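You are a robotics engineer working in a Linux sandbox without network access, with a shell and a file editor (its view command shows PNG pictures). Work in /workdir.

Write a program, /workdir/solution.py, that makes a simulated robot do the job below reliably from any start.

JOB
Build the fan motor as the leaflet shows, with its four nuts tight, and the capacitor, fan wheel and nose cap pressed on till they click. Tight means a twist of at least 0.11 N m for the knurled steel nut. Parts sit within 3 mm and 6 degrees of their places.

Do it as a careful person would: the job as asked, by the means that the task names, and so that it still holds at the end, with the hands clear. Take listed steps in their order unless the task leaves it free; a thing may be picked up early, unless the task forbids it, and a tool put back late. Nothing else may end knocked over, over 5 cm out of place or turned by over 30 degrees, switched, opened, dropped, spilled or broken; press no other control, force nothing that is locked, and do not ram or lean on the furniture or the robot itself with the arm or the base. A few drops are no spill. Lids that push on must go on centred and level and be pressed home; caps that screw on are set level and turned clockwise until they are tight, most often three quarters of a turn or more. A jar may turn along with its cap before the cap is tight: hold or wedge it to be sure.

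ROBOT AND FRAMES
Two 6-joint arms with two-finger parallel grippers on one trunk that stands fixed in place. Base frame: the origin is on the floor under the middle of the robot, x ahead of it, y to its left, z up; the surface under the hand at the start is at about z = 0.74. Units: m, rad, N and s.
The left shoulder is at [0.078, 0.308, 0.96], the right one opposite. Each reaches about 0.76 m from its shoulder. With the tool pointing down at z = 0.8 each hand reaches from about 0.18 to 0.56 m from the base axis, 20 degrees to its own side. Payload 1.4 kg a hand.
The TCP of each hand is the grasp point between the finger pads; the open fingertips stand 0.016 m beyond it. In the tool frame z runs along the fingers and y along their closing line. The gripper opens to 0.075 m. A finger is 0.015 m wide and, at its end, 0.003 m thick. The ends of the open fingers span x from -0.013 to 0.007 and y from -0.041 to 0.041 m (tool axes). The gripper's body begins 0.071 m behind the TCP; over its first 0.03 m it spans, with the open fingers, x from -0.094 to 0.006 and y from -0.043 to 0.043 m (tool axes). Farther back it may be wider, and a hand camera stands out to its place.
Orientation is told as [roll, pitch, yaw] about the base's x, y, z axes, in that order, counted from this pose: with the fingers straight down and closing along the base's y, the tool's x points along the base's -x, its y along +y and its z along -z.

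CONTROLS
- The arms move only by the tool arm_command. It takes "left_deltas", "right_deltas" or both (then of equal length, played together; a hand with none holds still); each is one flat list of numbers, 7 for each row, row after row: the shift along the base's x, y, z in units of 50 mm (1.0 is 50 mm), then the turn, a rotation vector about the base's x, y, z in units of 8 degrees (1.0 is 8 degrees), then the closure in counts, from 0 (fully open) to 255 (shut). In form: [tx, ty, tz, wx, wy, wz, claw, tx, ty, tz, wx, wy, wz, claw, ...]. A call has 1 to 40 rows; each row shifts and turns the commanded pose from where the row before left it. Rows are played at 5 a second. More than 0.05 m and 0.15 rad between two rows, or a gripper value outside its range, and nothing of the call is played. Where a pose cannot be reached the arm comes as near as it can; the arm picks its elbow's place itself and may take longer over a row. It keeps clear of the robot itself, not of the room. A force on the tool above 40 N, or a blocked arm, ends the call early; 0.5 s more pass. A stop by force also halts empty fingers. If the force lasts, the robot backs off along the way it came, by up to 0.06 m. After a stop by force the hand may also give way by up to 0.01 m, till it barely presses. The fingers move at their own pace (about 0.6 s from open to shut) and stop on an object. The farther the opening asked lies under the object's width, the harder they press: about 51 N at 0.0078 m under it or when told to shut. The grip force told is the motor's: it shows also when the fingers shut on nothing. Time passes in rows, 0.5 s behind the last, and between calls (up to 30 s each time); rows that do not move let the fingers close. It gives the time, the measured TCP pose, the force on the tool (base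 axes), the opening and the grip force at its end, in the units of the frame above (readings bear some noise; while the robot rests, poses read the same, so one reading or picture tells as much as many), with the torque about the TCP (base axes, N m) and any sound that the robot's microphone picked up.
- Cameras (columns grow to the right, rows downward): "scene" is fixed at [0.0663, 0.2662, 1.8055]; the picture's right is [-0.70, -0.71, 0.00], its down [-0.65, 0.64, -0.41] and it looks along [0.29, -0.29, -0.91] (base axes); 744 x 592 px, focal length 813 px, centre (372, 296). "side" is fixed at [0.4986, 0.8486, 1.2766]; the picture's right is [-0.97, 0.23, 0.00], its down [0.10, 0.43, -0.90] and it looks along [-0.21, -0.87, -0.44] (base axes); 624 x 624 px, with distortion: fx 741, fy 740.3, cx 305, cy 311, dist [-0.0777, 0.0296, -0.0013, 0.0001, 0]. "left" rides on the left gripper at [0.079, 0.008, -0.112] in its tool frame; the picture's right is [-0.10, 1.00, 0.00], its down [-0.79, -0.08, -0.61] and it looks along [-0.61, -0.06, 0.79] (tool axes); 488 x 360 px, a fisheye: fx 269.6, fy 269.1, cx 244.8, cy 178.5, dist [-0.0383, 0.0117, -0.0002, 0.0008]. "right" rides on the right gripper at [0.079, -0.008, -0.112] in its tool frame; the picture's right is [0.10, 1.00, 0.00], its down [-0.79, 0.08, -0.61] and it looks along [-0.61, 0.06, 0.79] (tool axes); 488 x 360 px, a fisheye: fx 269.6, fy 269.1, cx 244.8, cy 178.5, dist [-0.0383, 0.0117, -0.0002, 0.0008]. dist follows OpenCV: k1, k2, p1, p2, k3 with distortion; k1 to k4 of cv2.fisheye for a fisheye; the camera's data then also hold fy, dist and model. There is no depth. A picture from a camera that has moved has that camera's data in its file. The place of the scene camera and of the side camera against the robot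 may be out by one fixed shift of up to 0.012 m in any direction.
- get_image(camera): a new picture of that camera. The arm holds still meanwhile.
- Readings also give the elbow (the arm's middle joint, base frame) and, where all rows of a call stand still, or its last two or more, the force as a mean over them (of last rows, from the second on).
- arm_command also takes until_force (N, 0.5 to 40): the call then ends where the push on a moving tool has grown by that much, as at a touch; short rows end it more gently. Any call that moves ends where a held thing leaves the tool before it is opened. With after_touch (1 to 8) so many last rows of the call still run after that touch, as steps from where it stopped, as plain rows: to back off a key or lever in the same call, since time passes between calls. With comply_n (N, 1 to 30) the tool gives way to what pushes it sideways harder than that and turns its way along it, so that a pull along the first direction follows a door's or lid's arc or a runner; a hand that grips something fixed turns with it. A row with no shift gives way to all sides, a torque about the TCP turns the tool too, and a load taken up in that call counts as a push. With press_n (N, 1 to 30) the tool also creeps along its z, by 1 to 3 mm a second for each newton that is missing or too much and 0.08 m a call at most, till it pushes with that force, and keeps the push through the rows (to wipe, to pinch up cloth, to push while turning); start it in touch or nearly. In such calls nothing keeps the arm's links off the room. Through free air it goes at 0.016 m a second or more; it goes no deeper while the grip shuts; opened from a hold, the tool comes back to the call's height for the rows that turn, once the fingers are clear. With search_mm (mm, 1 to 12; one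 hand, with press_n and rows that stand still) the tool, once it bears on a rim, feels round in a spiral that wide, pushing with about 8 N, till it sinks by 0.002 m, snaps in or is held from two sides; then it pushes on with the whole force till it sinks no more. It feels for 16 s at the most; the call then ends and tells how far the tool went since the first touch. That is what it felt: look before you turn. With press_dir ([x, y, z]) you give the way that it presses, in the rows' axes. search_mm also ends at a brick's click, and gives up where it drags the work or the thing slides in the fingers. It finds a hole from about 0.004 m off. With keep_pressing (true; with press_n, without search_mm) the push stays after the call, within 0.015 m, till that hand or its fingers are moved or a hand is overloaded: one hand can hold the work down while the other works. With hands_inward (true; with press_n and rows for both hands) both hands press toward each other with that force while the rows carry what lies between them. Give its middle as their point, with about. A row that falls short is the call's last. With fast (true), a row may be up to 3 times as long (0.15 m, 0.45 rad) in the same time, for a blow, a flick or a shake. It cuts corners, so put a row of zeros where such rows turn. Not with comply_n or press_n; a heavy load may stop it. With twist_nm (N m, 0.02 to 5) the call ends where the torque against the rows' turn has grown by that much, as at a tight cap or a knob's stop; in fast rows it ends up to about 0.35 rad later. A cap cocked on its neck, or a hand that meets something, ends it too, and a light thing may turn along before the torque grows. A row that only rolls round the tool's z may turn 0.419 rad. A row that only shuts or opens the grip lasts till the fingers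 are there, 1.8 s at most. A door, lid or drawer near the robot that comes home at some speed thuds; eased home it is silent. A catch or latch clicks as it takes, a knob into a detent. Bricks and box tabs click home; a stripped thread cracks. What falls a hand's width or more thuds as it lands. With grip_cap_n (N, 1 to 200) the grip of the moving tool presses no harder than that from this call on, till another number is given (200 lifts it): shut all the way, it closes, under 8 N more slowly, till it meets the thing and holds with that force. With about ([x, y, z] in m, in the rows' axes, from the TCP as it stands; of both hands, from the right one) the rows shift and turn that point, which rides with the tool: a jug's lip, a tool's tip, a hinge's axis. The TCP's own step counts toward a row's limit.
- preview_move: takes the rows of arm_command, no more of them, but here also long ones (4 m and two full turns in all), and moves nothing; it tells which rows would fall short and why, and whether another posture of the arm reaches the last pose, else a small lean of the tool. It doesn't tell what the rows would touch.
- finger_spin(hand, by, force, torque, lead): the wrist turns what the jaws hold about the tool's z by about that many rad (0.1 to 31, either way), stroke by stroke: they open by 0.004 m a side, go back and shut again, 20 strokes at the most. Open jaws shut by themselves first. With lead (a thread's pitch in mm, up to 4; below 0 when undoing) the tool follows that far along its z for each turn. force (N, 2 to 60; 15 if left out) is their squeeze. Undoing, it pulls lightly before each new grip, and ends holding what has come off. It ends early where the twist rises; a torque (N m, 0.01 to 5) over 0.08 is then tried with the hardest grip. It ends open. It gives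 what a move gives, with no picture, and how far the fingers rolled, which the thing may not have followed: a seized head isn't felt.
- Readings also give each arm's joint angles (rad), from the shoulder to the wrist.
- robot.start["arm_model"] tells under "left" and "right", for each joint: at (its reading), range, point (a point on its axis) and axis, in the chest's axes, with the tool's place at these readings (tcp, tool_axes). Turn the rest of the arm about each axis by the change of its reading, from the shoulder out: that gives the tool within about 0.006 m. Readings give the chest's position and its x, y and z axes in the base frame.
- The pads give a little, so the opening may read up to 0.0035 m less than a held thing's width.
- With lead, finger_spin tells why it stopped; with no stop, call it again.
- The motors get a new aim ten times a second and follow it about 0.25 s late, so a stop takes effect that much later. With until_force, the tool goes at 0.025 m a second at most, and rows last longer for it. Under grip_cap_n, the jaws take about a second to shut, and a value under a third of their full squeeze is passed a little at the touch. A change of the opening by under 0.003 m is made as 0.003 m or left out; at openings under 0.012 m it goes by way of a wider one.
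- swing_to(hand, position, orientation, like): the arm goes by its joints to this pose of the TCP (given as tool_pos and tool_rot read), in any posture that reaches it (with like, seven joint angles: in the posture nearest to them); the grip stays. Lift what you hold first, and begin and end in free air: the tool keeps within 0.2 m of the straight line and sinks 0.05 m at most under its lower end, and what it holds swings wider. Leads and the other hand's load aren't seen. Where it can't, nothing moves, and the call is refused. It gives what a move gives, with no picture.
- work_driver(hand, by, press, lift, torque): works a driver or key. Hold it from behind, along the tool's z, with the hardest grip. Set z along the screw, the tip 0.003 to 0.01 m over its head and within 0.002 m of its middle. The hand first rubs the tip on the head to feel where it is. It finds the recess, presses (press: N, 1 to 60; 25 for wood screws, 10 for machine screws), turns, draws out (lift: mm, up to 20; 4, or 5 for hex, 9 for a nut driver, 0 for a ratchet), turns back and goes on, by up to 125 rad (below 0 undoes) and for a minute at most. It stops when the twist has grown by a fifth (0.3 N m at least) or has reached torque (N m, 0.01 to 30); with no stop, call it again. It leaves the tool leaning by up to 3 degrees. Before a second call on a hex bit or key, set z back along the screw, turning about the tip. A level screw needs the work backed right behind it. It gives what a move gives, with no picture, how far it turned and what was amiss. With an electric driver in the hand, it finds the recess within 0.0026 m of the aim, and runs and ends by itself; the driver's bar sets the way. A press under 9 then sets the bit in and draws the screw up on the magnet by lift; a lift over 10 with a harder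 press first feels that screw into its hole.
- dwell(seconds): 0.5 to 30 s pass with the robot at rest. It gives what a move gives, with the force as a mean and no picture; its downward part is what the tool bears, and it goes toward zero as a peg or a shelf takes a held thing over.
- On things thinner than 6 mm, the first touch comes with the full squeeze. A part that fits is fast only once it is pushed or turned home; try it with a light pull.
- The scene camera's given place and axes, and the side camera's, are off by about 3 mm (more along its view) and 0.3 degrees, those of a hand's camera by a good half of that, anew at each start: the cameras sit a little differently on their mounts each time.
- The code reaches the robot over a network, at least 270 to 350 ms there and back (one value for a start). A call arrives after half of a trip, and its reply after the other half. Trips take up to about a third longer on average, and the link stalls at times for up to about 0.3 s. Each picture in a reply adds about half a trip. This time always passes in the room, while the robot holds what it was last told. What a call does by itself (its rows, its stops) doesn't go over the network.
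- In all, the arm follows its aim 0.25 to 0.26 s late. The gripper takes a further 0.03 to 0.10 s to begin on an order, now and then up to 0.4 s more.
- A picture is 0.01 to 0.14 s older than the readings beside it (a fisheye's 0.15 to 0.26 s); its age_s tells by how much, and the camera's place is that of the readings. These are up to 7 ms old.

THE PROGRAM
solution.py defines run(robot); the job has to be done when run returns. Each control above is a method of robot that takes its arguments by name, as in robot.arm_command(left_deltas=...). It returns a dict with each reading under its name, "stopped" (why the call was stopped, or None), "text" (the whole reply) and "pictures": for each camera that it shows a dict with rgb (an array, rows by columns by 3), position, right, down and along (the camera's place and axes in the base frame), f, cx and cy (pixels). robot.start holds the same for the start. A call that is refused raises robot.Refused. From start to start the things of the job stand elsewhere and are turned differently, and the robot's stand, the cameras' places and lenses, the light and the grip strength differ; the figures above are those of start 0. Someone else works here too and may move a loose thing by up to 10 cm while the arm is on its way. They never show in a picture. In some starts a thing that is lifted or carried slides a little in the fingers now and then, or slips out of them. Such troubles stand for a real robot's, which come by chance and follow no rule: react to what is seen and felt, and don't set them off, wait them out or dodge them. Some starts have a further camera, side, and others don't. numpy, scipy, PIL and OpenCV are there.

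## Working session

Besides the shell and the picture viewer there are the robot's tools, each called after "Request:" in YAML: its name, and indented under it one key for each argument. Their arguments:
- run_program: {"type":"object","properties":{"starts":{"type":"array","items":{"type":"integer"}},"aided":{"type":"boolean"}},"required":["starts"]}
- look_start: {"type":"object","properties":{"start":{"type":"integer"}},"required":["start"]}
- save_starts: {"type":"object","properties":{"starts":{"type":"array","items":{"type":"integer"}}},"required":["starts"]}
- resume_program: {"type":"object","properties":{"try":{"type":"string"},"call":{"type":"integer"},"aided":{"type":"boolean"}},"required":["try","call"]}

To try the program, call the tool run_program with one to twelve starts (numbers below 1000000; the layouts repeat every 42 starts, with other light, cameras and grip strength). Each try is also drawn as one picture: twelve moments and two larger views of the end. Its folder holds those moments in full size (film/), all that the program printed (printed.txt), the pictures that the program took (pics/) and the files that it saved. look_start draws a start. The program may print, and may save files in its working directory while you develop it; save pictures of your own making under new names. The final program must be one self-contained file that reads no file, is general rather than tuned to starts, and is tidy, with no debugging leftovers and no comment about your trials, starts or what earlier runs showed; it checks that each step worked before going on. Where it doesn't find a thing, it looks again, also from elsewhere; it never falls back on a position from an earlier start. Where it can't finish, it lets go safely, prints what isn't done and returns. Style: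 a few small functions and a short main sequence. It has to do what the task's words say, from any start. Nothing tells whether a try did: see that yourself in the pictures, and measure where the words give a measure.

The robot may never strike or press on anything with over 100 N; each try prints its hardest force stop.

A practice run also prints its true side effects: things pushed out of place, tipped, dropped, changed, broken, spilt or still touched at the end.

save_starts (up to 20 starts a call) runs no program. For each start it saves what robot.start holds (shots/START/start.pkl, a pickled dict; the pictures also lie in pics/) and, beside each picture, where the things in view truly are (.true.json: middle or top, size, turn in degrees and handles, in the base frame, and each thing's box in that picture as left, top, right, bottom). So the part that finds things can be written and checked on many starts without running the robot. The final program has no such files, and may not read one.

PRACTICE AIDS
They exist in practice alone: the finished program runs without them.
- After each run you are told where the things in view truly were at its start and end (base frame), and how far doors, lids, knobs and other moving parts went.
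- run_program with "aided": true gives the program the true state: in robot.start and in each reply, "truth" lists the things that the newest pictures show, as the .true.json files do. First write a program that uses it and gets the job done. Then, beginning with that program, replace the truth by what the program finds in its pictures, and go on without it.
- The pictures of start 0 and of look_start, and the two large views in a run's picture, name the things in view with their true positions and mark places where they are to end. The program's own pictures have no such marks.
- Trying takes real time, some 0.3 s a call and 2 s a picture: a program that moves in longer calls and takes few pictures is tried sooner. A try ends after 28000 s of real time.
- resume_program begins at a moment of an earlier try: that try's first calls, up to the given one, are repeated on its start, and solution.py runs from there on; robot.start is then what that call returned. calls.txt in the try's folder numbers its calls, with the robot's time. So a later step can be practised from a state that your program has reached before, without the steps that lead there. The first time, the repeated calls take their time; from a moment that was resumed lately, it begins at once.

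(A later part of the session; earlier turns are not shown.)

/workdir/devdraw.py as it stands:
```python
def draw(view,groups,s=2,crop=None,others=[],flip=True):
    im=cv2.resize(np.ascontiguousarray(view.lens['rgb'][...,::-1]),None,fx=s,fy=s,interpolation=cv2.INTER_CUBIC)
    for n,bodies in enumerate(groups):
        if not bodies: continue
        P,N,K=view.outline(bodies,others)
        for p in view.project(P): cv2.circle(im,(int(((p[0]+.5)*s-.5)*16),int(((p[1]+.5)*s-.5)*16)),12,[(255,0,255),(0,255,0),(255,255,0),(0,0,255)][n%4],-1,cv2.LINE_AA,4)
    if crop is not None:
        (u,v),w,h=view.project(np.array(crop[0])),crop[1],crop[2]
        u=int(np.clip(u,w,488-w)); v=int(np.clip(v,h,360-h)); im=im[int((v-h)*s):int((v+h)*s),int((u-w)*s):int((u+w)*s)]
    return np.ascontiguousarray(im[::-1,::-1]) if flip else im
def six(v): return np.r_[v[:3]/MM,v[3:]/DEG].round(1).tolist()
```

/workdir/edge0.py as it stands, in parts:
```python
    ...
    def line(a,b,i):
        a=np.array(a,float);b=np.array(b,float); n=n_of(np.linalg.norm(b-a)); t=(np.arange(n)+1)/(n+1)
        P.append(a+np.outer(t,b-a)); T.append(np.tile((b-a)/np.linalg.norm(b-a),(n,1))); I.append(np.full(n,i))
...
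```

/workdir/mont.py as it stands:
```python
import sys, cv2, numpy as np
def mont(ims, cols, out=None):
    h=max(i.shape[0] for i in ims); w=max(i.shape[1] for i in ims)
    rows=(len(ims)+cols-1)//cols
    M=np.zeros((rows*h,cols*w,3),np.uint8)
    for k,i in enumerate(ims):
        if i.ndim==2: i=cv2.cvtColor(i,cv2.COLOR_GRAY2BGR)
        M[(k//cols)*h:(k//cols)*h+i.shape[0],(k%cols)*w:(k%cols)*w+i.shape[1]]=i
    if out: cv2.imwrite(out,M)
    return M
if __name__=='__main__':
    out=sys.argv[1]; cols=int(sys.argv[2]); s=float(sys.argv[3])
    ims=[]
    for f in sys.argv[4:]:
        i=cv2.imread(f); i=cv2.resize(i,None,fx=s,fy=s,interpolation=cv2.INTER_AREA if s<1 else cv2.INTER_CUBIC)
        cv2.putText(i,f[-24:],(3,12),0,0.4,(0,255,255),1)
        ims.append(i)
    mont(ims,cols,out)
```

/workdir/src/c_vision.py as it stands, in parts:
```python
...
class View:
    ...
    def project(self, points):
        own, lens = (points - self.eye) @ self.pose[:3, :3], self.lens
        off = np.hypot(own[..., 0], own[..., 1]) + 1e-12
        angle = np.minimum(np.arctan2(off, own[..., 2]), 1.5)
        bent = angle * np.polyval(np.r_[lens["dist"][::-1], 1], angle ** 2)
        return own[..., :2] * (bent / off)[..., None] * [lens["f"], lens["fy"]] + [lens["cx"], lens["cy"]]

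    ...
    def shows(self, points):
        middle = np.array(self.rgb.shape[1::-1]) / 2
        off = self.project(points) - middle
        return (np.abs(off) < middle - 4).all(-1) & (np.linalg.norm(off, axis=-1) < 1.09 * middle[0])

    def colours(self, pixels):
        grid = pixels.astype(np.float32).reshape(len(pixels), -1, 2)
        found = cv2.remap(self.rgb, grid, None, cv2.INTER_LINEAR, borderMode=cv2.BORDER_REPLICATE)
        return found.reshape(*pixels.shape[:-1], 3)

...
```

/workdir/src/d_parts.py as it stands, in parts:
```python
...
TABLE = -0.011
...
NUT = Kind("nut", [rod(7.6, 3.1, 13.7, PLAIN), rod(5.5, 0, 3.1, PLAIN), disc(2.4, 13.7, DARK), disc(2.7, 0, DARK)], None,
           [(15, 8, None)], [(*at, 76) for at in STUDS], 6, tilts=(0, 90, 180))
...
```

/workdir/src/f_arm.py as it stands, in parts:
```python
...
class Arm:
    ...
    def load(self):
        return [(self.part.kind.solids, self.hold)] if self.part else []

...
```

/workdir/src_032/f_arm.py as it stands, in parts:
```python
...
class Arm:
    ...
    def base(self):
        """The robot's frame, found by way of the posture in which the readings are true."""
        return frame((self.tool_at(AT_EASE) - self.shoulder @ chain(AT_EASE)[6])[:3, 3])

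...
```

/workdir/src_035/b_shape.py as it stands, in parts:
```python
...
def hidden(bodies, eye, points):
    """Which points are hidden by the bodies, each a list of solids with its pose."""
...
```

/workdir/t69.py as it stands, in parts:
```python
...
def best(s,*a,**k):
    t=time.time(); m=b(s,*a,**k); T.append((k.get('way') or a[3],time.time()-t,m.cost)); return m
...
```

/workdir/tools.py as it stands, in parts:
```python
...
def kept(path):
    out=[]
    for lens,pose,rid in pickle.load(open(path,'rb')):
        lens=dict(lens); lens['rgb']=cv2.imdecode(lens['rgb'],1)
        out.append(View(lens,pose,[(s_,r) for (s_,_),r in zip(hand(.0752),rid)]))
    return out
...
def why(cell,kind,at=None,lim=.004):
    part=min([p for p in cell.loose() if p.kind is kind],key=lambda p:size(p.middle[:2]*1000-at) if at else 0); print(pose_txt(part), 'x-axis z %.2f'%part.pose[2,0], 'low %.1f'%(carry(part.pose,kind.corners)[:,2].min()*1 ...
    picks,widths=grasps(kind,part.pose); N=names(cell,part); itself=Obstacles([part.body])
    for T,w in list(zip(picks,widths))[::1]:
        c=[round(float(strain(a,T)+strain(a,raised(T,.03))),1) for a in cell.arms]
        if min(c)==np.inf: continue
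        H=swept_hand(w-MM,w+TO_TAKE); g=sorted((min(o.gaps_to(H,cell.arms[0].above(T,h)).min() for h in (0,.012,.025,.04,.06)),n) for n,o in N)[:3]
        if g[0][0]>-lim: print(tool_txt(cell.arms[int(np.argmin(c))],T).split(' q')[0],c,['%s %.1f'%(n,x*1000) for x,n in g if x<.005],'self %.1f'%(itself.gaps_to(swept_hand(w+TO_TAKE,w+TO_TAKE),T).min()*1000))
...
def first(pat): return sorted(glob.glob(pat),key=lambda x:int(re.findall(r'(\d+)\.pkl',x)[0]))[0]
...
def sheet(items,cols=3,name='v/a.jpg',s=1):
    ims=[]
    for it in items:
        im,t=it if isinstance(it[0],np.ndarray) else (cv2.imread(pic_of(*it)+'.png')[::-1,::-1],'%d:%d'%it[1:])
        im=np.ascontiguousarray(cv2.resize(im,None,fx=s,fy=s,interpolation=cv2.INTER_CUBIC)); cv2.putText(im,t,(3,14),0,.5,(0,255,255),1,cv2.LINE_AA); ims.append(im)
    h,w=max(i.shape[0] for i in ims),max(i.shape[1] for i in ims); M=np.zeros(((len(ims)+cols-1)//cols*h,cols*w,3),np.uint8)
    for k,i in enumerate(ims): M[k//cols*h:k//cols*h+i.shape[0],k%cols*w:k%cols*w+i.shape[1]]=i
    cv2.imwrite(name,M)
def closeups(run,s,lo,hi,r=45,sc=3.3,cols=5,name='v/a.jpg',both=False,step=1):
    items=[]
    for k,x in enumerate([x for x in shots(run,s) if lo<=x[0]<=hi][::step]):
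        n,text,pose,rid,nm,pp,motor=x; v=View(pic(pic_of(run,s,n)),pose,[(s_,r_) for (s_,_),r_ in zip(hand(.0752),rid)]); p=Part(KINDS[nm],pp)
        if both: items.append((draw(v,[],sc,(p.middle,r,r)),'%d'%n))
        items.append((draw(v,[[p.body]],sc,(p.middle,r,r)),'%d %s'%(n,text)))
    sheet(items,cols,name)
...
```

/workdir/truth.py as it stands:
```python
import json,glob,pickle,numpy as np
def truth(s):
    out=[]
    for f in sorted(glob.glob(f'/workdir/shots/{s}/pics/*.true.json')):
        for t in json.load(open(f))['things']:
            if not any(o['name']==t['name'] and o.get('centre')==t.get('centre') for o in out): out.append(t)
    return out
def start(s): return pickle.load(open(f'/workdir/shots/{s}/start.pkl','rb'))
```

```bash
cd /workdir && cat src/e_find.py src/d_parts.py; cat tools.py | head -150
```

```text
# ---------------------------------------------------------------- finding parts

GRID = np.moveaxis(np.mgrid[-0.24:0.13:0.002, -0.52:0.42:0.002, 0:1][..., 0], 0, -1)
SURE, LIKELY = 0.52, 0.38  # the qualities of a fit from which a part counts as found, and as worth a closer look
TWO_ENDED = CAPACITOR, NUT  # parts whose ends look much alike
STANDS = {FELT: frame((-0.01, 0.14, 0.008)), PLATE: frame((0.06, -0.17, 0.01)), CAPACITOR: frame((-0.04, -0.155, 0.002))}


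def floor_at(points):
    """The height of the mat, or of the table beside it."""
    low, high = np.array(MAT).T * MM
    return np.where(((points[..., :2] > low) & (points[..., :2] < high)).all(-1), 0, TABLE)


def likeness(colours, tint):
    """How close colours are to a tint; without one, their brightness."""
    ratio = np.log((colours + 15) / (np.array(tint or (150, 150, 150), np.float32) + 15))
    light = ratio.mean(-1)
    return np.exp(-(light / 0.5) ** 2 - ((ratio - light[..., None]) ** 2).sum(-1) / 0.25 ** 2) if tint else light


def bare(view, known):
    """The pixels of a view that show the mat or the table and none of the known bodies."""
    height, width = view.rgb.shape[:2]
    rays = view.rays(np.moveaxis(np.mgrid[1.5:height:4, 1.5:width:4][::-1], 0, -1))
    ends, below = (view.eye + rays * (view.eye[2] - z) / np.maximum(-rays[..., 2:], 0.1) for z in (0, TABLE))
    free = ((below > GRID[0, 0]) & (below < GRID[-1, -1]))[..., :2].all(-1) & (rays[..., 2] < -0.1)
    free[free] = ~hidden(view.hand + known, view.eye, ends[free])
    return cv2.erode(cv2.resize(free.astype(np.float32), (width, height)), np.ones((5, 5)))


def standing_out(values, seen, width, tinted):
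    """Where a map has a patch of this width: one of a tint, else one with edges all round."""
    def mean(of, scale=1):
        return cv2.GaussianBlur(seen * of, (0, 0), scale * width) / (cv2.GaussianBlur(seen, (0, 0), scale * width) + 0.05)

    if tinted:
        return mean(values) - 0.7 * mean(values, 2.5)
    dx, dy = np.gradient(values)
    xx, yy, xy = mean(dx * dx), mean(dy * dy), mean(dx * dy)
    return np.sqrt(np.abs(xx + yy - np.hypot(xx - yy, 2 * xy)))


def spots(views, kind, tilt, known):
    """The places where a patch of this kind's size and colour stands out, best first."""
    points = GRID + Z * (floor_at(GRID)[..., None] + carry(resting(kind, 0 * Z, tilt, 0), kind.middle))
    width, maps = 0.6 * kind.radius / 0.002, []
    for view in views:
        pixels = view.project(points).astype(np.float32)
        seen = cv2.erode(view.shows(points) * np.floor(cv2.remap(bare(view, known), pixels, None, cv2.INTER_NEAREST)), None)
        weight = cv2.GaussianBlur(seen, (0, 0), width) ** 2 / np.linalg.norm(points - view.eye, axis=-1) ** 4
        maps.append((weight * standing_out(likeness(view.colours(pixels), kind.tint), seen, width, kind.tint), weight))
    total, weight = np.sum(maps, axis=0)
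    score = total / (weight + 10)
    peaks = (score == cv2.dilate(score, np.ones((2 * round(width) + 1,) * 2))) & (score > 0)
    return points[peaks][np.argsort(-score[peaks])]


def resting(kind, spot, tilt, yaw):
    """The pose of a part that touches the floor at a spot, tilted and turned by so many degrees."""
    pose = frame(turn=Z * yaw * DEG) @ frame(turn=X * tilt * DEG) @ frame(-kind.middle)
    return frame(spot - Z * carry(pose, kind.corners)[:, 2].min()) @ pose


def tipped(kind, pose, angle):
    """The pose of a lying part that has tipped by an angle over the mat's edge."""
    middle, points = carry(pose, kind.middle), np.vstack([solid.edges[:, 0] for solid in kind.solids])
    outward = unit(np.sign(floor_at(middle - 0.02 * np.eye(3)) - floor_at(middle + 0.02 * np.eye(3))))
    pose = twist(np.r_[0, 0, 0, angle * np.cross(Z, outward)], middle) @ pose
    return raised(pose, (floor_at(carry(pose, points)) - carry(pose, points)[:, 2]).max())


def rests(kind, spot, lying):
    """The poses in which a part may stand or lie at a spot, each with its doubt."""
    long = lying and kind is ROTOR
    reach = 8 if long else 2.5 + 0.1 * kind.radius / MM
    floors = set(floor_at(spot + 0.5 * kind.radius * COMPASS))
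    turns, step = (1, 15 if long else 45) if lying else (kind.turns, 30)
    spin = min(step / 1.5, 20) if turns < ROUND else 0.1
    for tilt, floor in itertools.product(kind.tilts, floors):
        for yaw in np.arange(0, 359 / turns, step) if lying == bool(tilt % 180) else []:
            pose = resting(kind, np.array([*spot[:2], floor]), tilt, yaw)
            if kind is CAPACITOR and floor < 0:
                yield tipped(kind, pose, 0.48), spread(reach, 3, 7, spin)
            elif kind in (FELT, PLATE, FAN, CORE):  # these may lie half on something
                yield from ((pose, spread(reach, 4, lean, spin)) for lean in (3, 12))
            else:
                yield pose, spread(reach, 0.5, 12 if tilt % 90 else 0.5, spin)


def facing(views, point):
    """The nearest views that show a point."""
    near = [view for view in views if view.shows(point) and not hidden(view.hand, view.eye, point[None])[0]]
    return sorted(near, key=lambda view: size(view.eye - point))[:4]


def match(views, kind, guesses, known):
    """A part of this kind in the pose that fits best, from these guesses."""
    best = Part(kind, None)
    for pose, doubt in guesses:
        middle = carry(pose, kind.middle)
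        fit = Fit(facing(views, middle), [(kind.solids, pose)], doubt, middle, known, 100)
        best = max(best, Part(kind, fit.motion @ pose, fit), key=lambda part: part.quality)
    return best


def belief(views, part, known):
    """The quality of a part's fit; less where it lacks its tint or, if it has none, edges on one side."""
    kind, solid = part.kind, part.kind.solids[0]
    if not part.quality:
        return 0
    if not kind.tint:
        return min(part.quality, 1.65 * part.fit.weakest)
    points, tints = carry(part.pose, solid.centre + 0.85 * (solid.points - solid.centre)), [0]
    for view in facing(views, part.middle):
        seen = view.shows(points) & ~hidden(known + view.hand, view.eye, points)
        tints += list(likeness(view.colours(view.project(points)), kind.tint)[seen])
    return part.quality * min(np.percentile(tints, 75) / 0.4, 1)


def turn_round(views, part, doubt, known, margin):
    """Takes a part to lie end for end, if that fits better by a margin; tells whether it does."""
    kind = part.kind
    twin = part.pose @ twist(np.r_[0, 0, 0, np.pi, 0, 0], kind.middle)
    twin = raised(twin, carry(part.pose, kind.corners)[:, 2].min() - carry(twin, kind.corners)[:, 2].min())
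    own, other = (match(views, kind, [(pose, doubt)], known) for pose in (part.pose, twin))
    if kind is NUT:
        margin -= 0.05 * part.pose[2, 2]  # an upturned nut fits the upright outline nearly as well as its own
    log('  ends',kind.name,*['%.2f %.1f |'%(p.quality,p.fit.evidence) for p in (own,other) if p.fit])
    if turned := other.quality > max(own.quality + margin, LIKELY) and (not own.fit or other.fit.evidence > own.fit.evidence):
        part.pose = other.pose
    return turned


def identify(views, kind, spot, known):
    """The part of this kind that fits best at a spot."""
    found = [match(views, kind, rests(kind, spot, False), known)]
    if found[0].quality < SURE + 0.05:
        found.append(match(views, kind, rests(kind, spot, True), known))
    best = max(found, key=lambda part: part.quality)
    if 0.25 < best.quality < SURE + 0.05 and size((best.middle - spot)[:2]) > 2 * MM:
        found += [match(views, kind, rests(kind, best.middle, lying), known) for lying in (False, True)]
    best = max(found, key=lambda part: part.quality)
    best.quality = belief(views, best, known)
    return best


def seek(views, kind, count, known, hard, duds=()):
    """Up to so many parts of a kind that the views show beside the known bodies; with hard, faint ones too, except at duds."""
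    found, places = [], list(spots(views, kind, kind.tilts[hard % len(kind.tilts)], known)[:count + (7 if hard else 3)])
    if kind in STANDS:
        part = match(views, kind, [(STANDS[kind], spread(2, 1, 2, 5))], known)
        if part.quality > (LIKELY if hard else 0.45) and size((part.pose - STANDS[kind])[:2, 3]) < 3 * MM:
            return [part]
        places.append(STANDS[kind][:3, 3])
    for spot in places:
        if sum(p.quality > SURE for p in found) < count and all(size((spot - p.middle)[:2]) > 2 * kind.radius for p in found):
            part = identify(views, kind, spot, known)
            if part.quality > SURE or hard and part.quality > LIKELY and all(size(part.middle - dud) > kind.radius for dud in duds):
                found.append(part)
                if kind in TWO_ENDED:
                    turn_round(views, part, spread(1, 0.3, 1, 1), known, 0)
    return sorted(found, key=lambda part: -part.quality)[:count]


def seek_all(views, wanted, known, duds=()):
    """The parts of the wanted kinds: first those that are plain to see, then the rest."""
    found = []
    for hard, kind in itertools.product((False, True), (PLATE, FELT, FAN, CORE, BUSH, COLLAR, CAPACITOR, SLEEVE, NUT, ROTOR, NOSE)):
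        if count := wanted.count(kind) - sum(part.kind is kind for part in found):
            found += seek(views, kind, count, known + [part.body for part in found], hard, duds)
    return found


# ---------------------------------------------------------------- the bench, the hand and the parts

def slab(xs, zs, ys, key):
    """A body with a four-cornered side view."""
    return Solid([(x, y, z) for x, z in zip(xs, zs) for y in ys], key)


def finger(side, sweep=0):
    """A finger's solids, thickened by the way it opens."""
    stations = [(16, 1.9, -5.5), (5, 4, -15), (-10, 6.5, -24.5), (-25, 12.4, -33.6), (-40, 18.7, -60), (-51, 23.1, -94),
                (-71, 24, -94)]
    return [Solid([(x, y, z) for z, thick, front in pair for x in (7, front) for y in (0, side * (thick + sweep))],
                  DARK if pair[1][0] > -45 else UNSEEN) for pair in zip(stations, stations[1:])]


def blade(angle):
    corners = [(r, side * half, z) for r, half in ((11, 8.4), (74.3, 30.9)) for side in (-1, 1) for z in (-0.6, 0.6)]
    return Solid(carry(frame((0, 0, 8), Z * angle) @ frame(turn=X * 12.5 * DEG), corners), TEAL)


STUDS = [(21, -30), (-21, 30), (21, 30), (-21, -30)]
MAT = (-194.5, 114.2), (-408, 389)
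TABLE = -0.011
BENCH = [
    box(*MAT, (-11, -1), NOT_GREEN), box((-230, 400), (-900, 430), (-40, -11), UNSEEN),
    slab((135.7, 136.7, 280.3, 281.3), (-11, -11, 254, 254), (-222.7, 202.9), LIGHT),
    box((150, 350), (215, 420), (-11, 110), UNSEEN), box((150, 350), (-520, -235), (-11, 110), UNSEEN),
    box((-61.5, -18.5), (-165.5, -144.5), (0, 7.2), DARK), box((44, 76), (-191.5, -147.5), (0, 9), WOOD),
    rod(13.9, 0, 14.2, WOOD, (-60, 250)), rod(11, 0, 8, WOOD, (-10, 140)), rod(12, 0, 5, WOOD, (10, -315)),
    *[rod(2, 0, 6, WOOD, (-150, y)) for y in (144, 195.7, 247.3, 299)],
    *[box((s * 42, s * 50.3), ys, (0, 6.6), WOOD) for s in (-1, 1) for ys in ((-84, -65.5), (31.5, 50))],
    *[box((s * 21.7, s * 40.3), ys, (0, 6.6), WOOD) for s in (-1, 1) for ys in ((-94.1, -85.8), (51.8, 60.1))],
]
BASE = [
    box((-41, 41), (-85, 51), (0, 9), PLAIN), box((-40.5, -27.5), (-20, 20), (9, 9.1), LIGHT),
    rod(13, 9, 17, PLAIN), disc(9, 17, PLAIN),
    box((-21.4, 21.4), (-78.4, -57.6), (9, 25), PLAIN), box((-18.8, 18.8), (-75.8, -60.2), (24.98, 25.02), DARK),
    *[lathe([(5.9, 9), (5.2, 35.8)], PLAIN, at) for at in STUDS], *[rod(2.12, 35.8, 82, PLAIN, at) for at in STUDS],
]
TRUNK = [box((-82, 163), (-433, 433), (794, 857), UNSEEN), rod(45, 857, 1800, UNSEEN),  # in the robot's frame
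         *[rod(55, 857, 1020, UNSEEN, (65, y)) for y in (-300, 300)]]
FINGERS = {side: finger(side) for side in (-1, 1)}
PALM = [box((-94, 8), (-48, 48), (-104, -66), UNSEEN), rod(34, -200, -104, UNSEEN, (-44, 0))]
CAMERA = [box((70, 102), (-24, 24), (-139, -105), UNSEEN), box((-10, 70), (-12, 12), (-134, -118), UNSEEN)]
MOUNTS = {"left": frame((0.0790, 0.0078, -0.1119), (-0.4963, -0.5475, 1.6016)),
          "right": frame((0.0790, -0.0077, -0.1134), (-0.5333, -0.4839, 1.4154))}
ROUND = 24


def hand(opening):
    """The gripper's bodies in the tool frame."""
    return [(FINGERS[side], frame(Y * side * opening / 2)) for side in (-1, 1)] + [(PALM, np.eye(4))]


class Kind:
    """A sort of part, modelled upright with its origin under its middle.

    tint: its first solid's colour where the mat's is a grey of 150. grips: width, height and closing axis (None if
    round) of each place to hold it by. seats: where such parts belong in the motor. depth: their way
    down from the first touch. drop: how far above its seat one is let go. clicks: whether it is pressed
    home from there. turns: how many turns about its axis look alike. tilts: how it can rest.
    stands: whether it can be set down upright.
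    """

    def __init__(self, name, solids, tint, grips, seats, depth, drop=0, clicks=False, turns=ROUND, tilts=(0, 90), stands=True):
        self.name, self.solids, self.tint, self.turns, self.tilts = name, solids, tint, turns, tilts
        self.clicks, self.stands, self.lying = clicks, stands, [tilt for tilt in tilts if 45 < tilt < 135]
        self.grips = [(width * MM, height * MM, axis) for width, height, axis in grips]
        self.seats, self.depth, self.drop = [frame(np.array(seat) * MM) for seat in seats], depth * MM, drop * MM
        self.corners = np.vstack([solid.corners for solid in solids])
        self.radius, self.height = np.linalg.norm(self.corners[:, :2], axis=1).max(), self.corners[:, 2].max()
        self.middle = max(solids, key=lambda solid: solid.volume).centre


BUSH = Kind("bronze bush", [lathe([(7.7, 0), (7.7, 15), (7.1, 16)], WOOD), disc(4.5, 16, DARK)], (125, 88, 40),
            [(15.5, 14, None)], [(0, 0, 10)], 7, 2)
FELT = Kind("felt ring", [rod(15.4, 0, 5.5, PLAIN), disc(8.8, 5.5, DARK)], (175, 168, 125),
            [(28, 4, None)], [(0, 0, 18)], 8, 3, tilts=(0,))
CAPACITOR = Kind("capacitor", [box((-18, 18), (-7.1, 7.1), (7, 33), DARK)]
                 + [box((x - 3.1, x + 3.1), (-0.4, 0.4), (0, 7), PLAIN) for x in (-10, 10)], (42, 42, 46),
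                 [(36, 25, X), (14.2, 27, Y)], [(0, -68, 12)], 13, 1, clicks=True, turns=2, tilts=(90,), stands=False)
CORE = Kind("core", [rod(27, 27, 36, WOOD), rod(27, 0, 9, WOOD), box((-28.9, 28.9), (-37.9, 37.9), (9, 27), PLAIN),
                     disc(18.9, 36, PLAIN)] + [disc(2.9, 27, DARK, at) for at in STUDS], (130, 65, 28),
            [(58, 20, X), (54, 34, None)], [(0, 0, 27)], 46, 1, turns=2, tilts=(0,))
ROTOR = Kind("rotor", [rod(3.9, 0, 92, PLAIN), rod(2.9, 92, 123.5, PLAIN), rod(6.4, 14, 23, PLAIN), rod(16.55, 27, 40.7, PLAIN),
                       lathe([(14.5, 23), (16.5, 25.5), (16.5, 42.2), (14.5, 44.7)], PLAIN)], None,
             [(7.8, 84, None), (33, 34, None)], [(0, 0, 12)], 51, 1, stands=False)
SLEEVE = Kind("sleeve", [rod(5.9, 0, 17.7, DARK), disc(2.6, 17.7, DARK)], (34, 34, 37),
              [(11.8, 14, None)], [(*at, 54) for at in STUDS], 28, 2)
COLLAR = Kind("red collar", [rod(7.1, 0, 13, RED), disc(4.3, 13, DARK)], (125, 40, 38),
              [(14.2, 9, None)], [(0, 0, 56)], 79.5, 5)
PLATE = Kind("bearing plate", [box((-29, 29), (-38, 38), (0, 3.3), PLAIN), rod(10.7, 3.3, 15.6, PLAIN), disc(7.2, 15.6, WOOD),
                               disc(4.4, 15.65, DARK)] + [disc(2.85, 3.3, DARK, at) for at in STUDS], None,
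             [(21.4, 11.5, None)], [(0, 0, 72)], 63.5, 1, turns=2, tilts=(0,))
NUT = Kind("nut", [rod(7.6, 3.1, 13.7, PLAIN), rod(5.5, 0, 3.1, PLAIN), disc(2.4, 13.7, DARK), disc(2.7, 0, DARK)], None,
           [(15, 8, None)], [(*at, 76) for at in STUDS], 6, tilts=(0, 90, 180))
FAN = Kind("fan wheel", [rod(15.6, 0, 26, TEAL), disc(2.9, 26, DARK)] + [blade((k * 120 - 90) * DEG) for k in range(3)],
           (61, 151, 166), [(31, 20, None)], [(0, 0, 103)], 32.5, 1, clicks=True, turns=3, tilts=(0,))
NOSE = Kind("nose cap", [lathe([(11.8, 0), (11.8, 8), (10.9, 13), (8.6, 17.3), (5, 20.3), (1, 21.5)], PLAIN),
                         disc(2.9, 0, DARK)], (230, 236, 255),
            [(23, 8, None)], [(0, 0, 129)], 6.5, 1, clicks=True, tilts=(0, 125, 165))
STEPS = [BUSH, CAPACITOR, FELT, CORE, ROTOR, COLLAR, SLEEVE, PLATE, NUT, FAN, NOSE]


class Part:
    """One part and where it is. seat is its place in the motor once it is there, home where it was taken from."""

    def __init__(self, kind, pose, fit=None):
        self.kind, self.pose, self.fit = kind, pose, fit
        self.quality = fit.quality * fit.count / (fit.count + 10) if fit else 0
        self.seat, self.home, self.twists = None, None, []

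    @property
    def body(self):
        return self.kind.solids, self.pose

    @property
    def middle(self):
        return carry(self.pose, self.kind.middle)


class Obstacles:
    """Bodies gathered so that their distance from others is quickly found."""

    def __init__(self, bodies):
        placed = [(solid, pose) for solids, pose in bodies for solid in solids if solid.bulky]
        self.planes = [solid.planes @ inv(pose) for solid, pose in placed]
        self.centres = np.array([carry(pose, solid.centre) for solid, pose in placed])
        self.radii = np.array([solid.radius for solid, _ in placed])
        self.points = np.vstack([carry(pose, solid.points) for solid, pose in placed])

    def gaps(self, points):
        near = cdist(self.centres, points) < self.radii[:, None] + 0.02
        return [(points[near[k]] @ self.planes[k][:, :3].T + self.planes[k][:, 3]).max(1).min()
                for k in np.flatnonzero(near.any(1))]

    def gaps_to(self, other, pose):
        """The gaps, up to 2 cm, between these solids and the other ones, were those at this pose."""
        return np.minimum([0.02] + self.gaps(carry(pose, other.points)) + other.gaps(carry(inv(pose), self.points)), 0.02)


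@functools.lru_cache(32)
def swept_hand(least, most):
    """The room that the hand takes as it opens from one width to another."""
    fingers = [(finger(side, (most - least) / 2 / MM), frame(Y * side * least / 2)) for side in (-1, 1)]
    return Obstacles(fingers + [(PALM + CAMERA, np.eye(4))])


class R: start=None; Refused=Exception
def fake(s,found=True):
    cell=load(R,'runs/027_start0/ck_survey28.pkl'); d=bench_of(s)-bench_of(0)
    for a in cell.arms: a.stand=frame(-d)@a.stand; a.adopt(a.errors,a.doubt)
    nose=[p for p in cell.parts if p.kind is NOSE]; cell.parts=[]
    f=glob.glob(f'runs/027_start{s}/ck_survey2*.pkl')
    if f and found: cell.parts=load(R,f[0]).parts; return cell
    if found and os.path.exists(f'v/found{s}.pkl'):
        cell.parts=[Part(KINDS[n],p) for n,p in pickle.load(open(f'v/found{s}.pkl','rb'))]; return cell
    late=[]
    for t in truth(s%42):
        k=[k for n,k in NAMES.items() if n in t['name']][0]; p=np.array(t['centre'])-bench_of(s); tilt,yaw=t['tilt'],t['yaw']
        if tilt>30: late.append((k,p,tilt,yaw,t))
        else: cell.parts.append(Part(k,true_pose(k,p,tilt,yaw,t)))
    rng=np.random.default_rng(s)
    for k,p,tilt,yaw,t in late:
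        W=Obstacles(cell.bodies()[1:]); c=[true_pose(k,p,tilt,y,t) for y in rng.uniform(0,360,30)]
        if k is CAPACITOR and abs(tilt-90)>5: c=[true_pose(k,p,tilt,y,t) for y in (0,180)]; c=[max(c,key=lambda q:q[0,2]*np.sign(90-tilt))]
        if k is NUT: c=[true_pose(k,p,tilt,yaw,t)]
        cell.parts.append(Part(k,max(c,key=lambda q:min(W.gaps_to(Obstacles([(k.solids,np.eye(4))]),q).min(),.003))))
    W=Obstacles(cell.bodies()[1:]+[(BENCH[2:],np.eye(4))])
    while True:
        q=frame((rng.uniform(-.17,.09),rng.uniform(-.35,.35),0))
        if W.gaps_to(Obstacles([(NOSE.solids,np.eye(4))]),q).min()>.015: break
    cell.parts.append(Part(NOSE,q))
    return cell
def true_pose(k,p,tilt,yaw,t):
    R_=frame(turn=Z*(yaw+90)*DEG)@frame(turn=X*tilt*DEG)
    if tilt>30: R_=frame(turn=Z*(yaw+LIE.get(k,0))*DEG)@frame(turn=X*tilt*DEG)
    lo,hi=k.corners[:,2].min(),k.corners[:,2].max()
    pose=frame(p)@R_@frame(-Z*(lo+hi)/2)
    if k in (FELT,PLATE): return STANDS[k]
    return pose
LIE={CAPACITOR:-90}
import json
from PIL import Image
def pic(path):
    d=json.load(open(path+'.json')); d['rgb']=np.array(Image.open(path+'.png').convert('RGB')); return d
def kept(path):
    out=[]
    for lens,pose,rid in pickle.load(open(path,'rb')):
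        lens=dict(lens); lens['rgb']=cv2.imdecode(lens['rgb'],1)
        out.append(View(lens,pose,[(s_,r) for (s_,_),r in zip(hand(.0752),rid)]))
    return out
def names(cell,part):
    out=[('bench%d'%k,[s],np.eye(4)) for k,s in enumerate(BENCH)]+[('motor',*b) for b in cell.built()]+[(p.kind.name,*p.body) for p in cell.loose() if p is not part]+[('trunk',TRUNK,cell.arms[0].base)]
    return [(n,Obstacles([(s,p)])) for n,s,p in out]
def why(cell,kind,at=None,lim=.004):
    part=min([p for p in cell.loose() if p.kind is kind],key=lambda p:size(p.middle[:2]*1000-at) if at else 0); print(pose_txt(part), 'x-axis z %.2f'%part.pose[2,0], 'low %.1f'%(carry(part.pose,kind.corners)[:,2].min()*1000))
    picks,widths=grasps(kind,part.pose); N=names(cell,part); itself=Obstacles([part.body])
    for T,w in list(zip(picks,widths))[::1]:
        c=[round(float(strain(a,T)+strain(a,raised(T,.03))),1) for a in cell.arms]
        if min(c)==np.inf: continue
        H=swept_hand(w-MM,w+TO_TAKE); g=sorted((min(o.gaps_to(H,cell.arms[0].above(T,h)).min() for h in (0,.012,.025,.04,.06)),n) for n,o in N)[:3]
        if g[0][0]>-lim: print(tool_txt(cell.arms[int(np.argmin(c))],T).split(' q')[0],c,['%s %.1f'%(n,x*1000) for x,n in g if x<.005],'self %.1f'%(itself.gaps_to(swept_hand(w+TO_TAKE,w+TO_TAKE),T).min()*1000))
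def judge(s,parts):
    T=true_parts(s); out=[]
    for kind in STEPS:
        P=[p for p in parts if p.kind is kind]; txt='-'*(len(kind.seats)-len(P))
        for part in P:
            c=carry(part.pose,Z*kind.height/2); d,tilt=min([(size(c-p),tl) for k,p,tl,_ in T if k is kind] or [(0,0)])
            e=np.arccos(np.clip(part.pose[2,2],-1,1))/DEG
            txt+=' %d'%(part.quality*100)+('(%.0fmm,%d/%d)'%(d*1000,e,tilt) if d>(.015 if kind is FAN else .0025) or abs(e-tilt)>8 else '')
        out.append(kind.name.split()[-1][:4]+':'+txt)
    return ' '.join(out)
import re
def first(pat): return sorted(glob.glob(pat),key=lambda x:int(re.findall(r'(\d+)\.pkl',x)[0]))[0]
CASES=[('031',s) for s in (0,1,2,3,4,5,8,9,10,11,12,13)]+[('old',s) for s in SURVEYS]
def case(run,s):
    if run=='old': vs,arms=survey(s); foot=arms[0][0]
    else: vs=kept(first(f'runs/{run}_start{s}/views_*.pkl')); foot=load(R,first(f'runs/{run}_start{s}/ck_survey*.pkl')).arms[0].base
    return vs,[(BENCH,np.eye(4)),(BASE,np.eye(4)),(TRUNK,foot)]
def pic_of(run,s,call):
    d=f'runs/{run}_start{s}'; calls=[int(l.split()[0]) for l in open(d+'/calls.txt') if 'get_image' in l]
    fs=sorted([f[:-4] for f in glob.glob(d+'/pics/*.png') if not os.path.basename(f).startswith('000')],key=lambda f:int(os.path.basename(f).split('_')[0]))
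    k=max(i for i,c in enumerate(calls) if c<=call); return fs[k]
def shots(run,s):
    out=[]
    with open(f'runs/{run}_start{s}/poses.pkl','rb') as f:
        while True:
            try: out.append(pickle.load(f))
            except EOFError: return out
def shot(run,s,call,k=-1):
    n,text,pose,rid,name,pp,motor=[x for x in shots(run,s) if x[0]==call][k]
    return View(pic(pic_of(run,s,call)),pose,[(s_,r) for (s_,_),r in zip(hand(.0752),rid)]),Part(KINDS[name],pp),motor
def ck_before(run,s,call):
    c=[(int(m[2]),m[1]) for m in re.finditer(r'CHECKPOINT (\S+) call (\d+)',open(f'runs/{run}_start{s}/log.txt').read()) if int(m[2])<=call and m[1]!='fail']
    return load(R,f'runs/{run}_start{s}/ck_{max(c)[1]}.pkl')
def sheet(items,cols=3,name='v/a.jpg',s=1):
    ims=[]
    for it in items:
        im,t=it if isinstance(it[0],np.ndarray) else (cv2.imread(pic_of(*it)+'.png')[::-1,::-1],'%d:%d'%it[1:])
        im=np.ascontiguousarray(cv2.resize(im,None,fx=s,fy=s,interpolation=cv2.INTER_CUBIC)); cv2.putText(im,t,(3,14),0,.5,(0,255,255),1,cv2.LINE_AA); ims.append(im)
    h,w=max(i.shape[0] for i in ims),max(i.shape[1] for i in ims); M=np.zeros(((len(ims)+cols-1)//cols*h,cols*w,3),np.uint8)
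    for k,i in enumerate(ims): M[k//cols*h:k//cols*h+i.shape[0],k%cols*w:k%cols*w+i.shape[1]]=i
    cv2.imwrite(name,M)
def closeups(run,s,lo,hi,r=45,sc=3.3,cols=5,name='v/a.jpg',both=False,step=1):
    items=[]
    for k,x in enumerate([x for x in shots(run,s) if lo<=x[0]<=hi][::step]):
        n,text,pose,rid,nm,pp,motor=x; v=View(pic(pic_of(run,s,n)),pose,[(s_,r_) for (s_,_),r_ in zip(hand(.0752),rid)]); p=Part(KINDS[nm],pp)
        if both: items.append((draw(v,[],sc,(p.middle,r,r)),'%d'%n))
        items.append((draw(v,[[p.body]],sc,(p.middle,r,r)),'%d %s'%(n,text)))
    sheet(items,cols,name)
CASES+=[('035',s) for s in (156,175,186,204,226,292,337,403,451,630)]
```

```bash
cd /workdir && cat > t81.py <<'E'
from dev import *
c=load(R,'runs/036_start211/ck_trouble76.pkl')
why(c,NUT,(-204,-233),.01)
print(c.arms[0].base[:3,3])
closeups('036',228,180,204,r=30,sc=4.5,cols=6,both=True)
E
python3 t81.py; grep -n -B14 "does not get there call 204" runs/036_start228/log.txt | cut -c1-200
```

```text
nut at [-204.0, -233.0, -3.0] tilt 0 yaw 0 x-axis z -0.00 low -11.0
right head 0 lean -30 [inf, 0.5] ['bench0 -0.7', 'bench1 4.5'] self 5.9
right head 0 lean -25 [inf, 0.2] ['bench0 -0.4', 'bench1 4.5'] self 5.9
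right head 0 lean -20 [inf, 0.0] ['bench0 0.3', 'bench1 4.5'] self 5.9
right head 0 lean -15 [inf, 0.2] ['trunk -2.8', 'bench0 0.8', 'bench1 4.5'] self 5.9
right head 14 lean -30 [inf, 0.6] ['bench0 -1.9', 'bench1 4.5'] self 5.9
right head 14 lean -25 [inf, 0.2] ['bench0 -1.5', 'bench1 4.5'] self 5.9
right head 14 lean -20 [inf, 0.1] ['bench0 -1.3', 'bench1 4.5'] self 5.9
right head 14 lean -15 [inf, 0.2] ['bench0 -1.2', 'trunk 3.9', 'bench1 4.5'] self 5.9
right head 14 lean -10 [inf, 0.6] ['trunk -1.9', 'bench0 -0.9', 'bench1 4.5'] self 5.9
right head 14 lean -5 [inf, 1.2] ['trunk -5.3', 'bench0 -0.7', 'bench1 4.5'] self 5.9
right head 14 lean 0 [inf, 2.2] ['trunk -6.5', 'bench0 -0.6', 'bench1 4.5'] self 5.9
right head 14 lean 5 [inf, 1.9] ['trunk -8.3', 'bench0 0.2', 'bench1 4.5'] self 5.9
right head 29 lean -30 [inf, 0.6] ['bench0 -2.3', 'trunk 4.2', 'bench1 4.5'] self 5.9
right head 29 lean -25 [inf, 0.2] ['bench0 -2.4', 'trunk 4.4', 'bench1 4.5'] self 5.9
right head 29 lean -20 [inf, 0.1] ['bench0 -2.3', 'bench1 4.5', 'trunk 4.6'] self 5.9
right head 29 lean -15 [inf, 0.3] ['bench0 -1.8', 'bench1 4.5', 'trunk 5.0'] self 5.9
right head 29 lean -10 [inf, 0.6] ['bench0 -1.4', 'trunk 0.5', 'bench1 4.5'] self 5.9
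right head 29 lean -5 [inf, 1.3] ['trunk -5.2', 'bench0 -0.9', 'bench1 4.5'] self 5.9
right head 44 lean -30 [inf, 0.7] ['bench0 -3.5', 'trunk 3.1', 'bench1 4.5'] self 5.9
right head 44 lean -25 [inf, 0.3] ['bench0 -3.2', 'trunk 3.3', 'bench1 4.5'] self 5.9
right head 44 lean -20 [inf, 0.2] ['bench0 -2.9', 'trunk -0.4', 'bench1 4.5'] self 5.9
right head 44 lean -15 [inf, 0.3] ['trunk -5.0', 'bench0 -2.8', 'bench1 4.5'] self 5.9
right head 44 lean -10 [inf, 0.7] ['trunk -9.6', 'bench0 -3.1', 'bench1 4.5'] self 5.9
right head 59 lean -30 [inf, 0.8] ['nut -5.3', 'bench0 -4.7', 'trunk -3.2'] self 5.9
right head 59 lean -25 [inf, 0.5] ['trunk -6.3', 'bench0 -4.8', 'nut 1.3'] self 5.9
right head 59 lean -20 [inf, 0.3] ['trunk -9.5', 'bench0 -4.3', 'bench1 2.5'] self 5.9
right head -60 lean -30 [inf, 0.9] ['bench0 -4.7', 'trunk -3.2', 'nut -2.5'] self 5.9
right head -60 lean -25 [inf, 0.5] ['trunk -6.3', 'bench0 -4.8', 'nut 1.4'] self 5.9
right head -60 lean -20 [inf, 0.3] ['trunk -9.5', 'bench0 -4.3', 'bench1 2.5'] self 5.9
right head -45 lean -30 [inf, 0.7] ['bench0 -3.7', 'nut -3.3', 'nut -1.3'] self 5.9
right head -45 lean -25 [inf, 0.3] ['bench0 -3.4', 'nut 3.1', 'trunk 3.3'] self 5.9
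right head -45 lean -20 [inf, 0.2] ['bench0 -3.3', 'trunk -0.4', 'bench1 4.5'] self 5.9
right head -45 lean -15 [inf, 0.3] ['trunk -5.0', 'bench0 -3.2', 'bench1 4.5'] self 5.9
right head -30 lean -30 [inf, 0.6] ['bench0 -2.5', 'nut -0.6', 'trunk 4.2'] self 5.9
right head -30 lean -25 [inf, 0.2] ['bench0 -2.4', 'trunk 4.4', 'bench1 4.5'] self 5.9
right head -30 lean -20 [inf, 0.1] ['bench0 -2.3', 'bench1 4.5', 'trunk 4.6'] self 5.9
right head -30 lean -15 [inf, 0.2] ['bench0 -1.8', 'trunk -1.3', 'bench1 4.5'] self 5.9
right head -15 lean -30 [inf, 0.6] ['bench0 -1.9', 'bench1 4.5'] self 5.9
right head -15 lean -25 [inf, 0.2] ['bench0 -1.3', 'bench1 4.5'] self 5.9
right head -15 lean -20 [inf, 0.1] ['bench0 -0.7', 'bench1 4.5'] self 5.9
right head -15 lean -15 [inf, 0.2] ['bench0 -0.4', 'trunk 0.4', 'bench1 4.5'] self 5.9
[-0.39032163  0.1092626  -0.7508775 ]
258-   cross ends [13.9 13. ] margin 1.4 top 0.039
259-   look q 0.80 n 58 [-0.9, 0.4, -0.4, 0.1, 0.0, -0.1]
260-  refit nut q 0.47 n 45 [0.1, 0.2, 0.0, 0.0, 0.0, -0.2]
261-  other nut at [-134.0, -423.0, -3.0] tilt 89 yaw -2 0.26 own 0.38
262-  ends nut 0.38 12.0 | 0.42 18.6 |
263-TROUBLE the nut lies in another way call 196
264-CHECKPOINT trouble196 call 196 t 555.5 real 1095 cpu 225
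265-MOVE mat 17.4 nut at [-134.0, -423.0, -3.0] tilt 90 yaw 179 right head -90 lean -35 q [-1.1, 0.9, 0.1, 1.1, 0.3, 0.5] -> right head 60 lean 35 q [0.9, 0.4, 0.7, -0.3, 0.1, -0.1] nut at [-90.0, 80.
266-   cross ends [13.  18.1] margin 2.7 top 0.069
267-   look q 0.65 n 131 [0.5, -0.9, -0.0, -0.2, -0.2, 0.2]
268-  refit nut q 0.67 n 39 [-0.1, -1.6, 0.0, 0.0, -0.0, -0.4]
269-  other   own 0.54
270-  ends nut 0.55 19.2 | 0.48 15.8 |
271-   settle [2.4, -6.5, -9.0] lead [ 0.1  1.7  0.8 -2.5 -1.2  1.6]
272:TROUBLE the arm does not get there call 204
```

View /workdir/v/a.jpg

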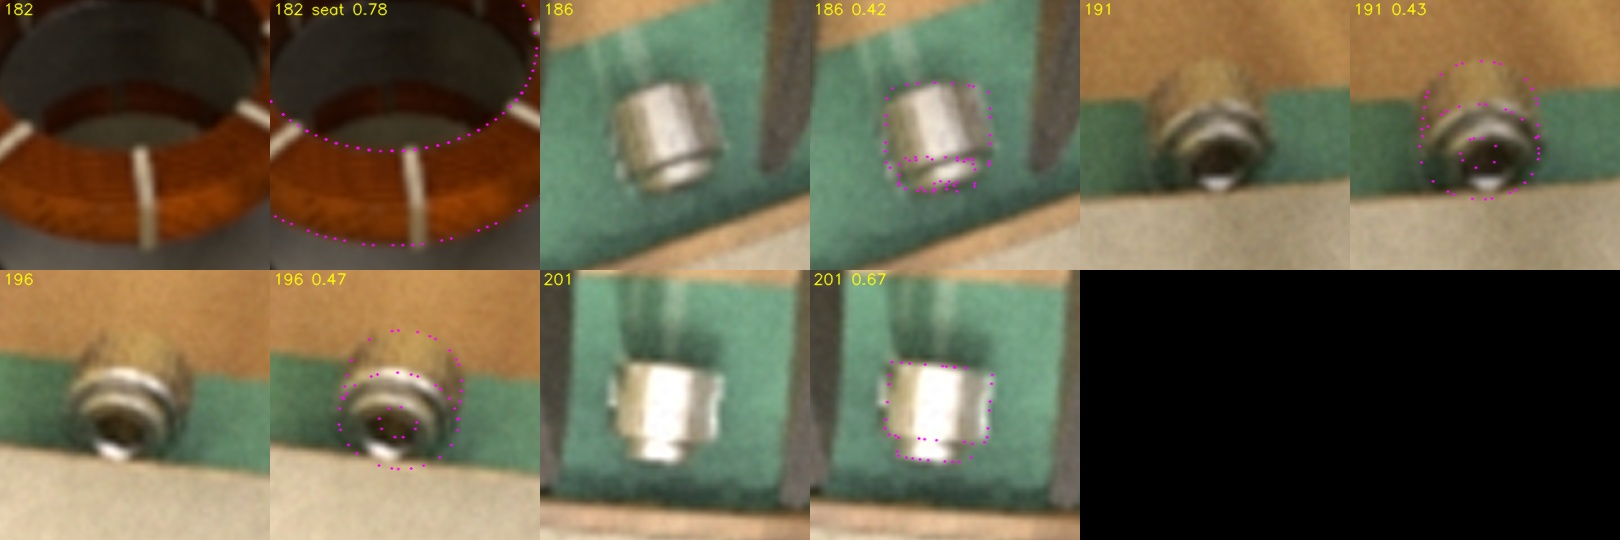

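```bash
cd /workdir && ls runs/036_start228/film runs/036_start228/pics | head -40; sed -n 199,206p runs/036_start228/calls.txt; python3 - <<'E'
from dev import *
sheet([('036',228,201),('036',228,186),('036',228,208),('036',228,211)],2,s=1.5)
E
```

```text
runs/036_start228/film:
00_0s.png
01_34s.png
02_69s.png
03_121s.png
04_161s.png
05_245s.png
06_350s.png
07_433s.png
08_535s.png
09_674s.png
10_888s.png
11_1055s.png

runs/036_start228/pics:
000_left.json
000_left.png
000_right.json
000_right.png
000_scene.json
000_scene.png
000_side.json
000_side.png
008_right.json
008_right.png
012_left.json
012_left.png
015_left.json
015_left.png
020_right.json
020_right.png
022_right.json
022_right.png
025_right.json
025_right.png
027_right.json
027_right.png
030_right.json
030_right.png
032_right.json
199 569.0 s arm_command
200 573.3 s arm_command
201 573.6 s get_image
202 576.1 s arm_command
203 577.7 s arm_command
204 579.5 s arm_command
205 580.5 s swing_to
206 581.6 s swing_to
```

View /workdir/v/a.jpg

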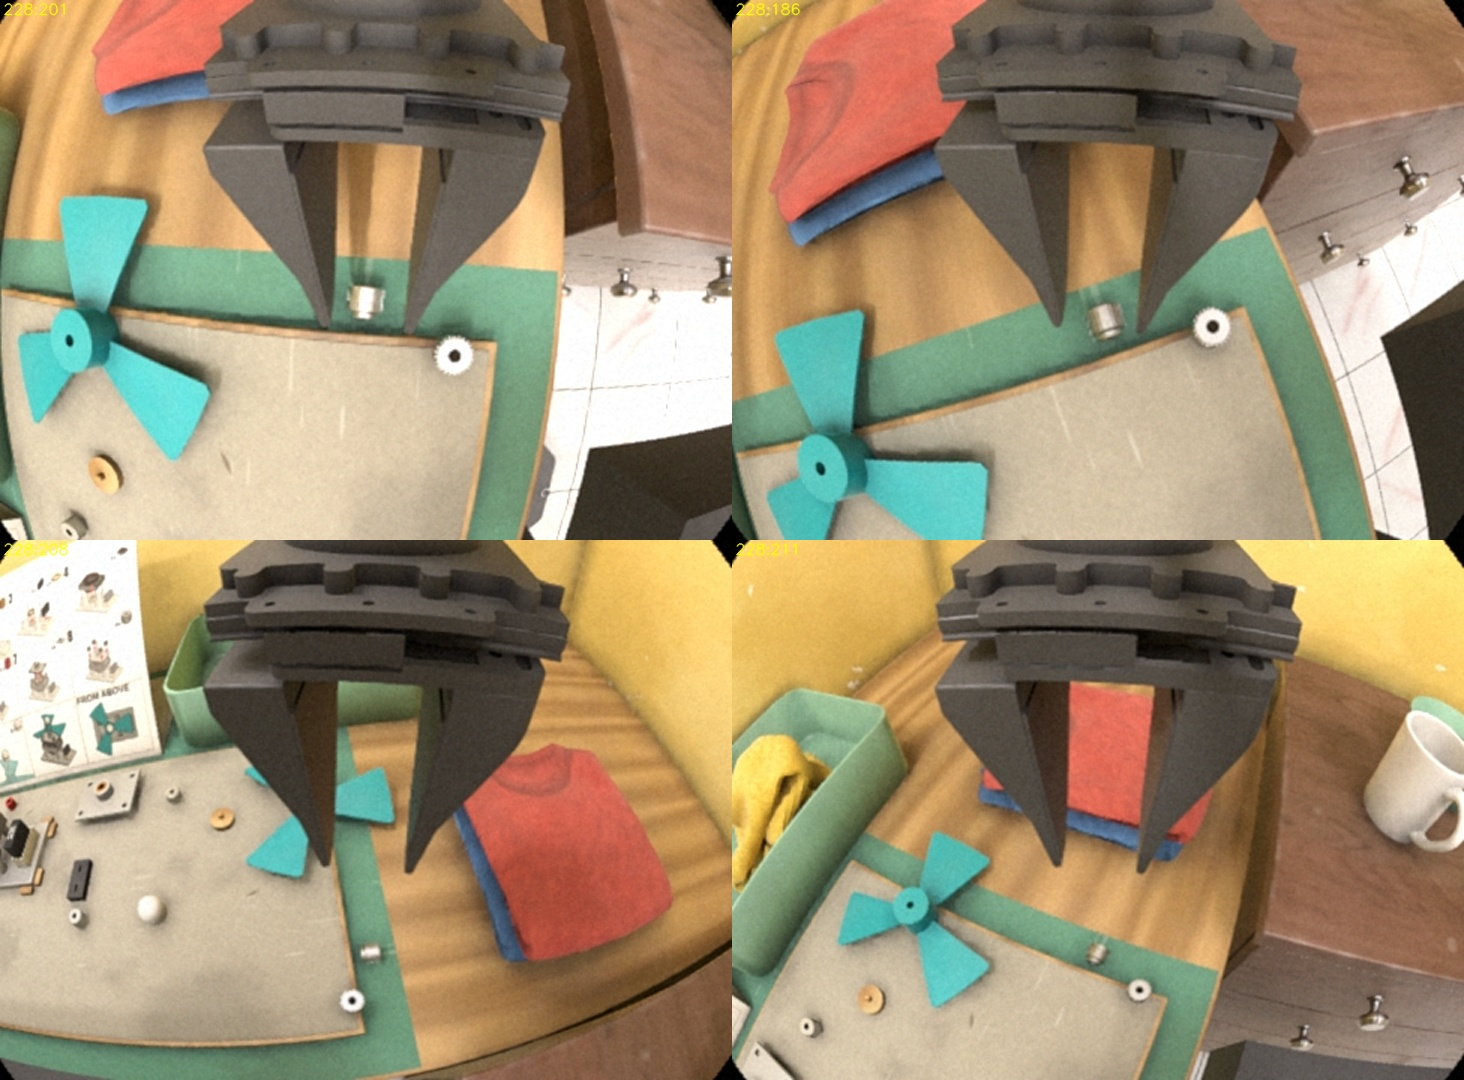

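```bash
cd /workdir && cat > t82.py <<'E'
from dev import *
items=[]
for run,s in [('036',x) for x in (228,217,211,240,241,246,268,225)]:
    vs=kept(first(f'runs/{run}_start{s}/views_*.pkl'))
    G=np.moveaxis(np.mgrid[0.25:-0.30:-0.002,-0.36:-0.80:-0.002,0:1][...,0],0,-1); G[...,2]=TABLE+0.0
    out=np.zeros(G.shape,np.uint8); best=np.full(G.shape[:2],9.)
    for v in vs[-4:]:
        ok=v.shows(G); ok[ok]=~hidden(v.hand,v.eye,G[ok]); d=np.linalg.norm(G-v.eye,axis=-1); m=ok&(d<best); best[m]=d[m]
        out[m]=v.colours(v.project(G).astype(np.float32))[m]
    im=np.ascontiguousarray(out[...,::-1]); im=cv2.resize(im,None,fx=1.6,fy=1.6)
    for y in (-400,-500,-600,-700): cv2.line(im,(int((-360-y)/2*1.6),0),(int((-360-y)/2*1.6),999),(0,0,0),1)
    for x in (200,100,0,-100,-200): cv2.line(im,(0,int((250-x)/2*1.6)),(999,int((250-x)/2*1.6)),(0,0,0),1)
    items.append((im,str(s)))
sheet(items,4)
E
python3 t82.py
```

```text
(no output)
```

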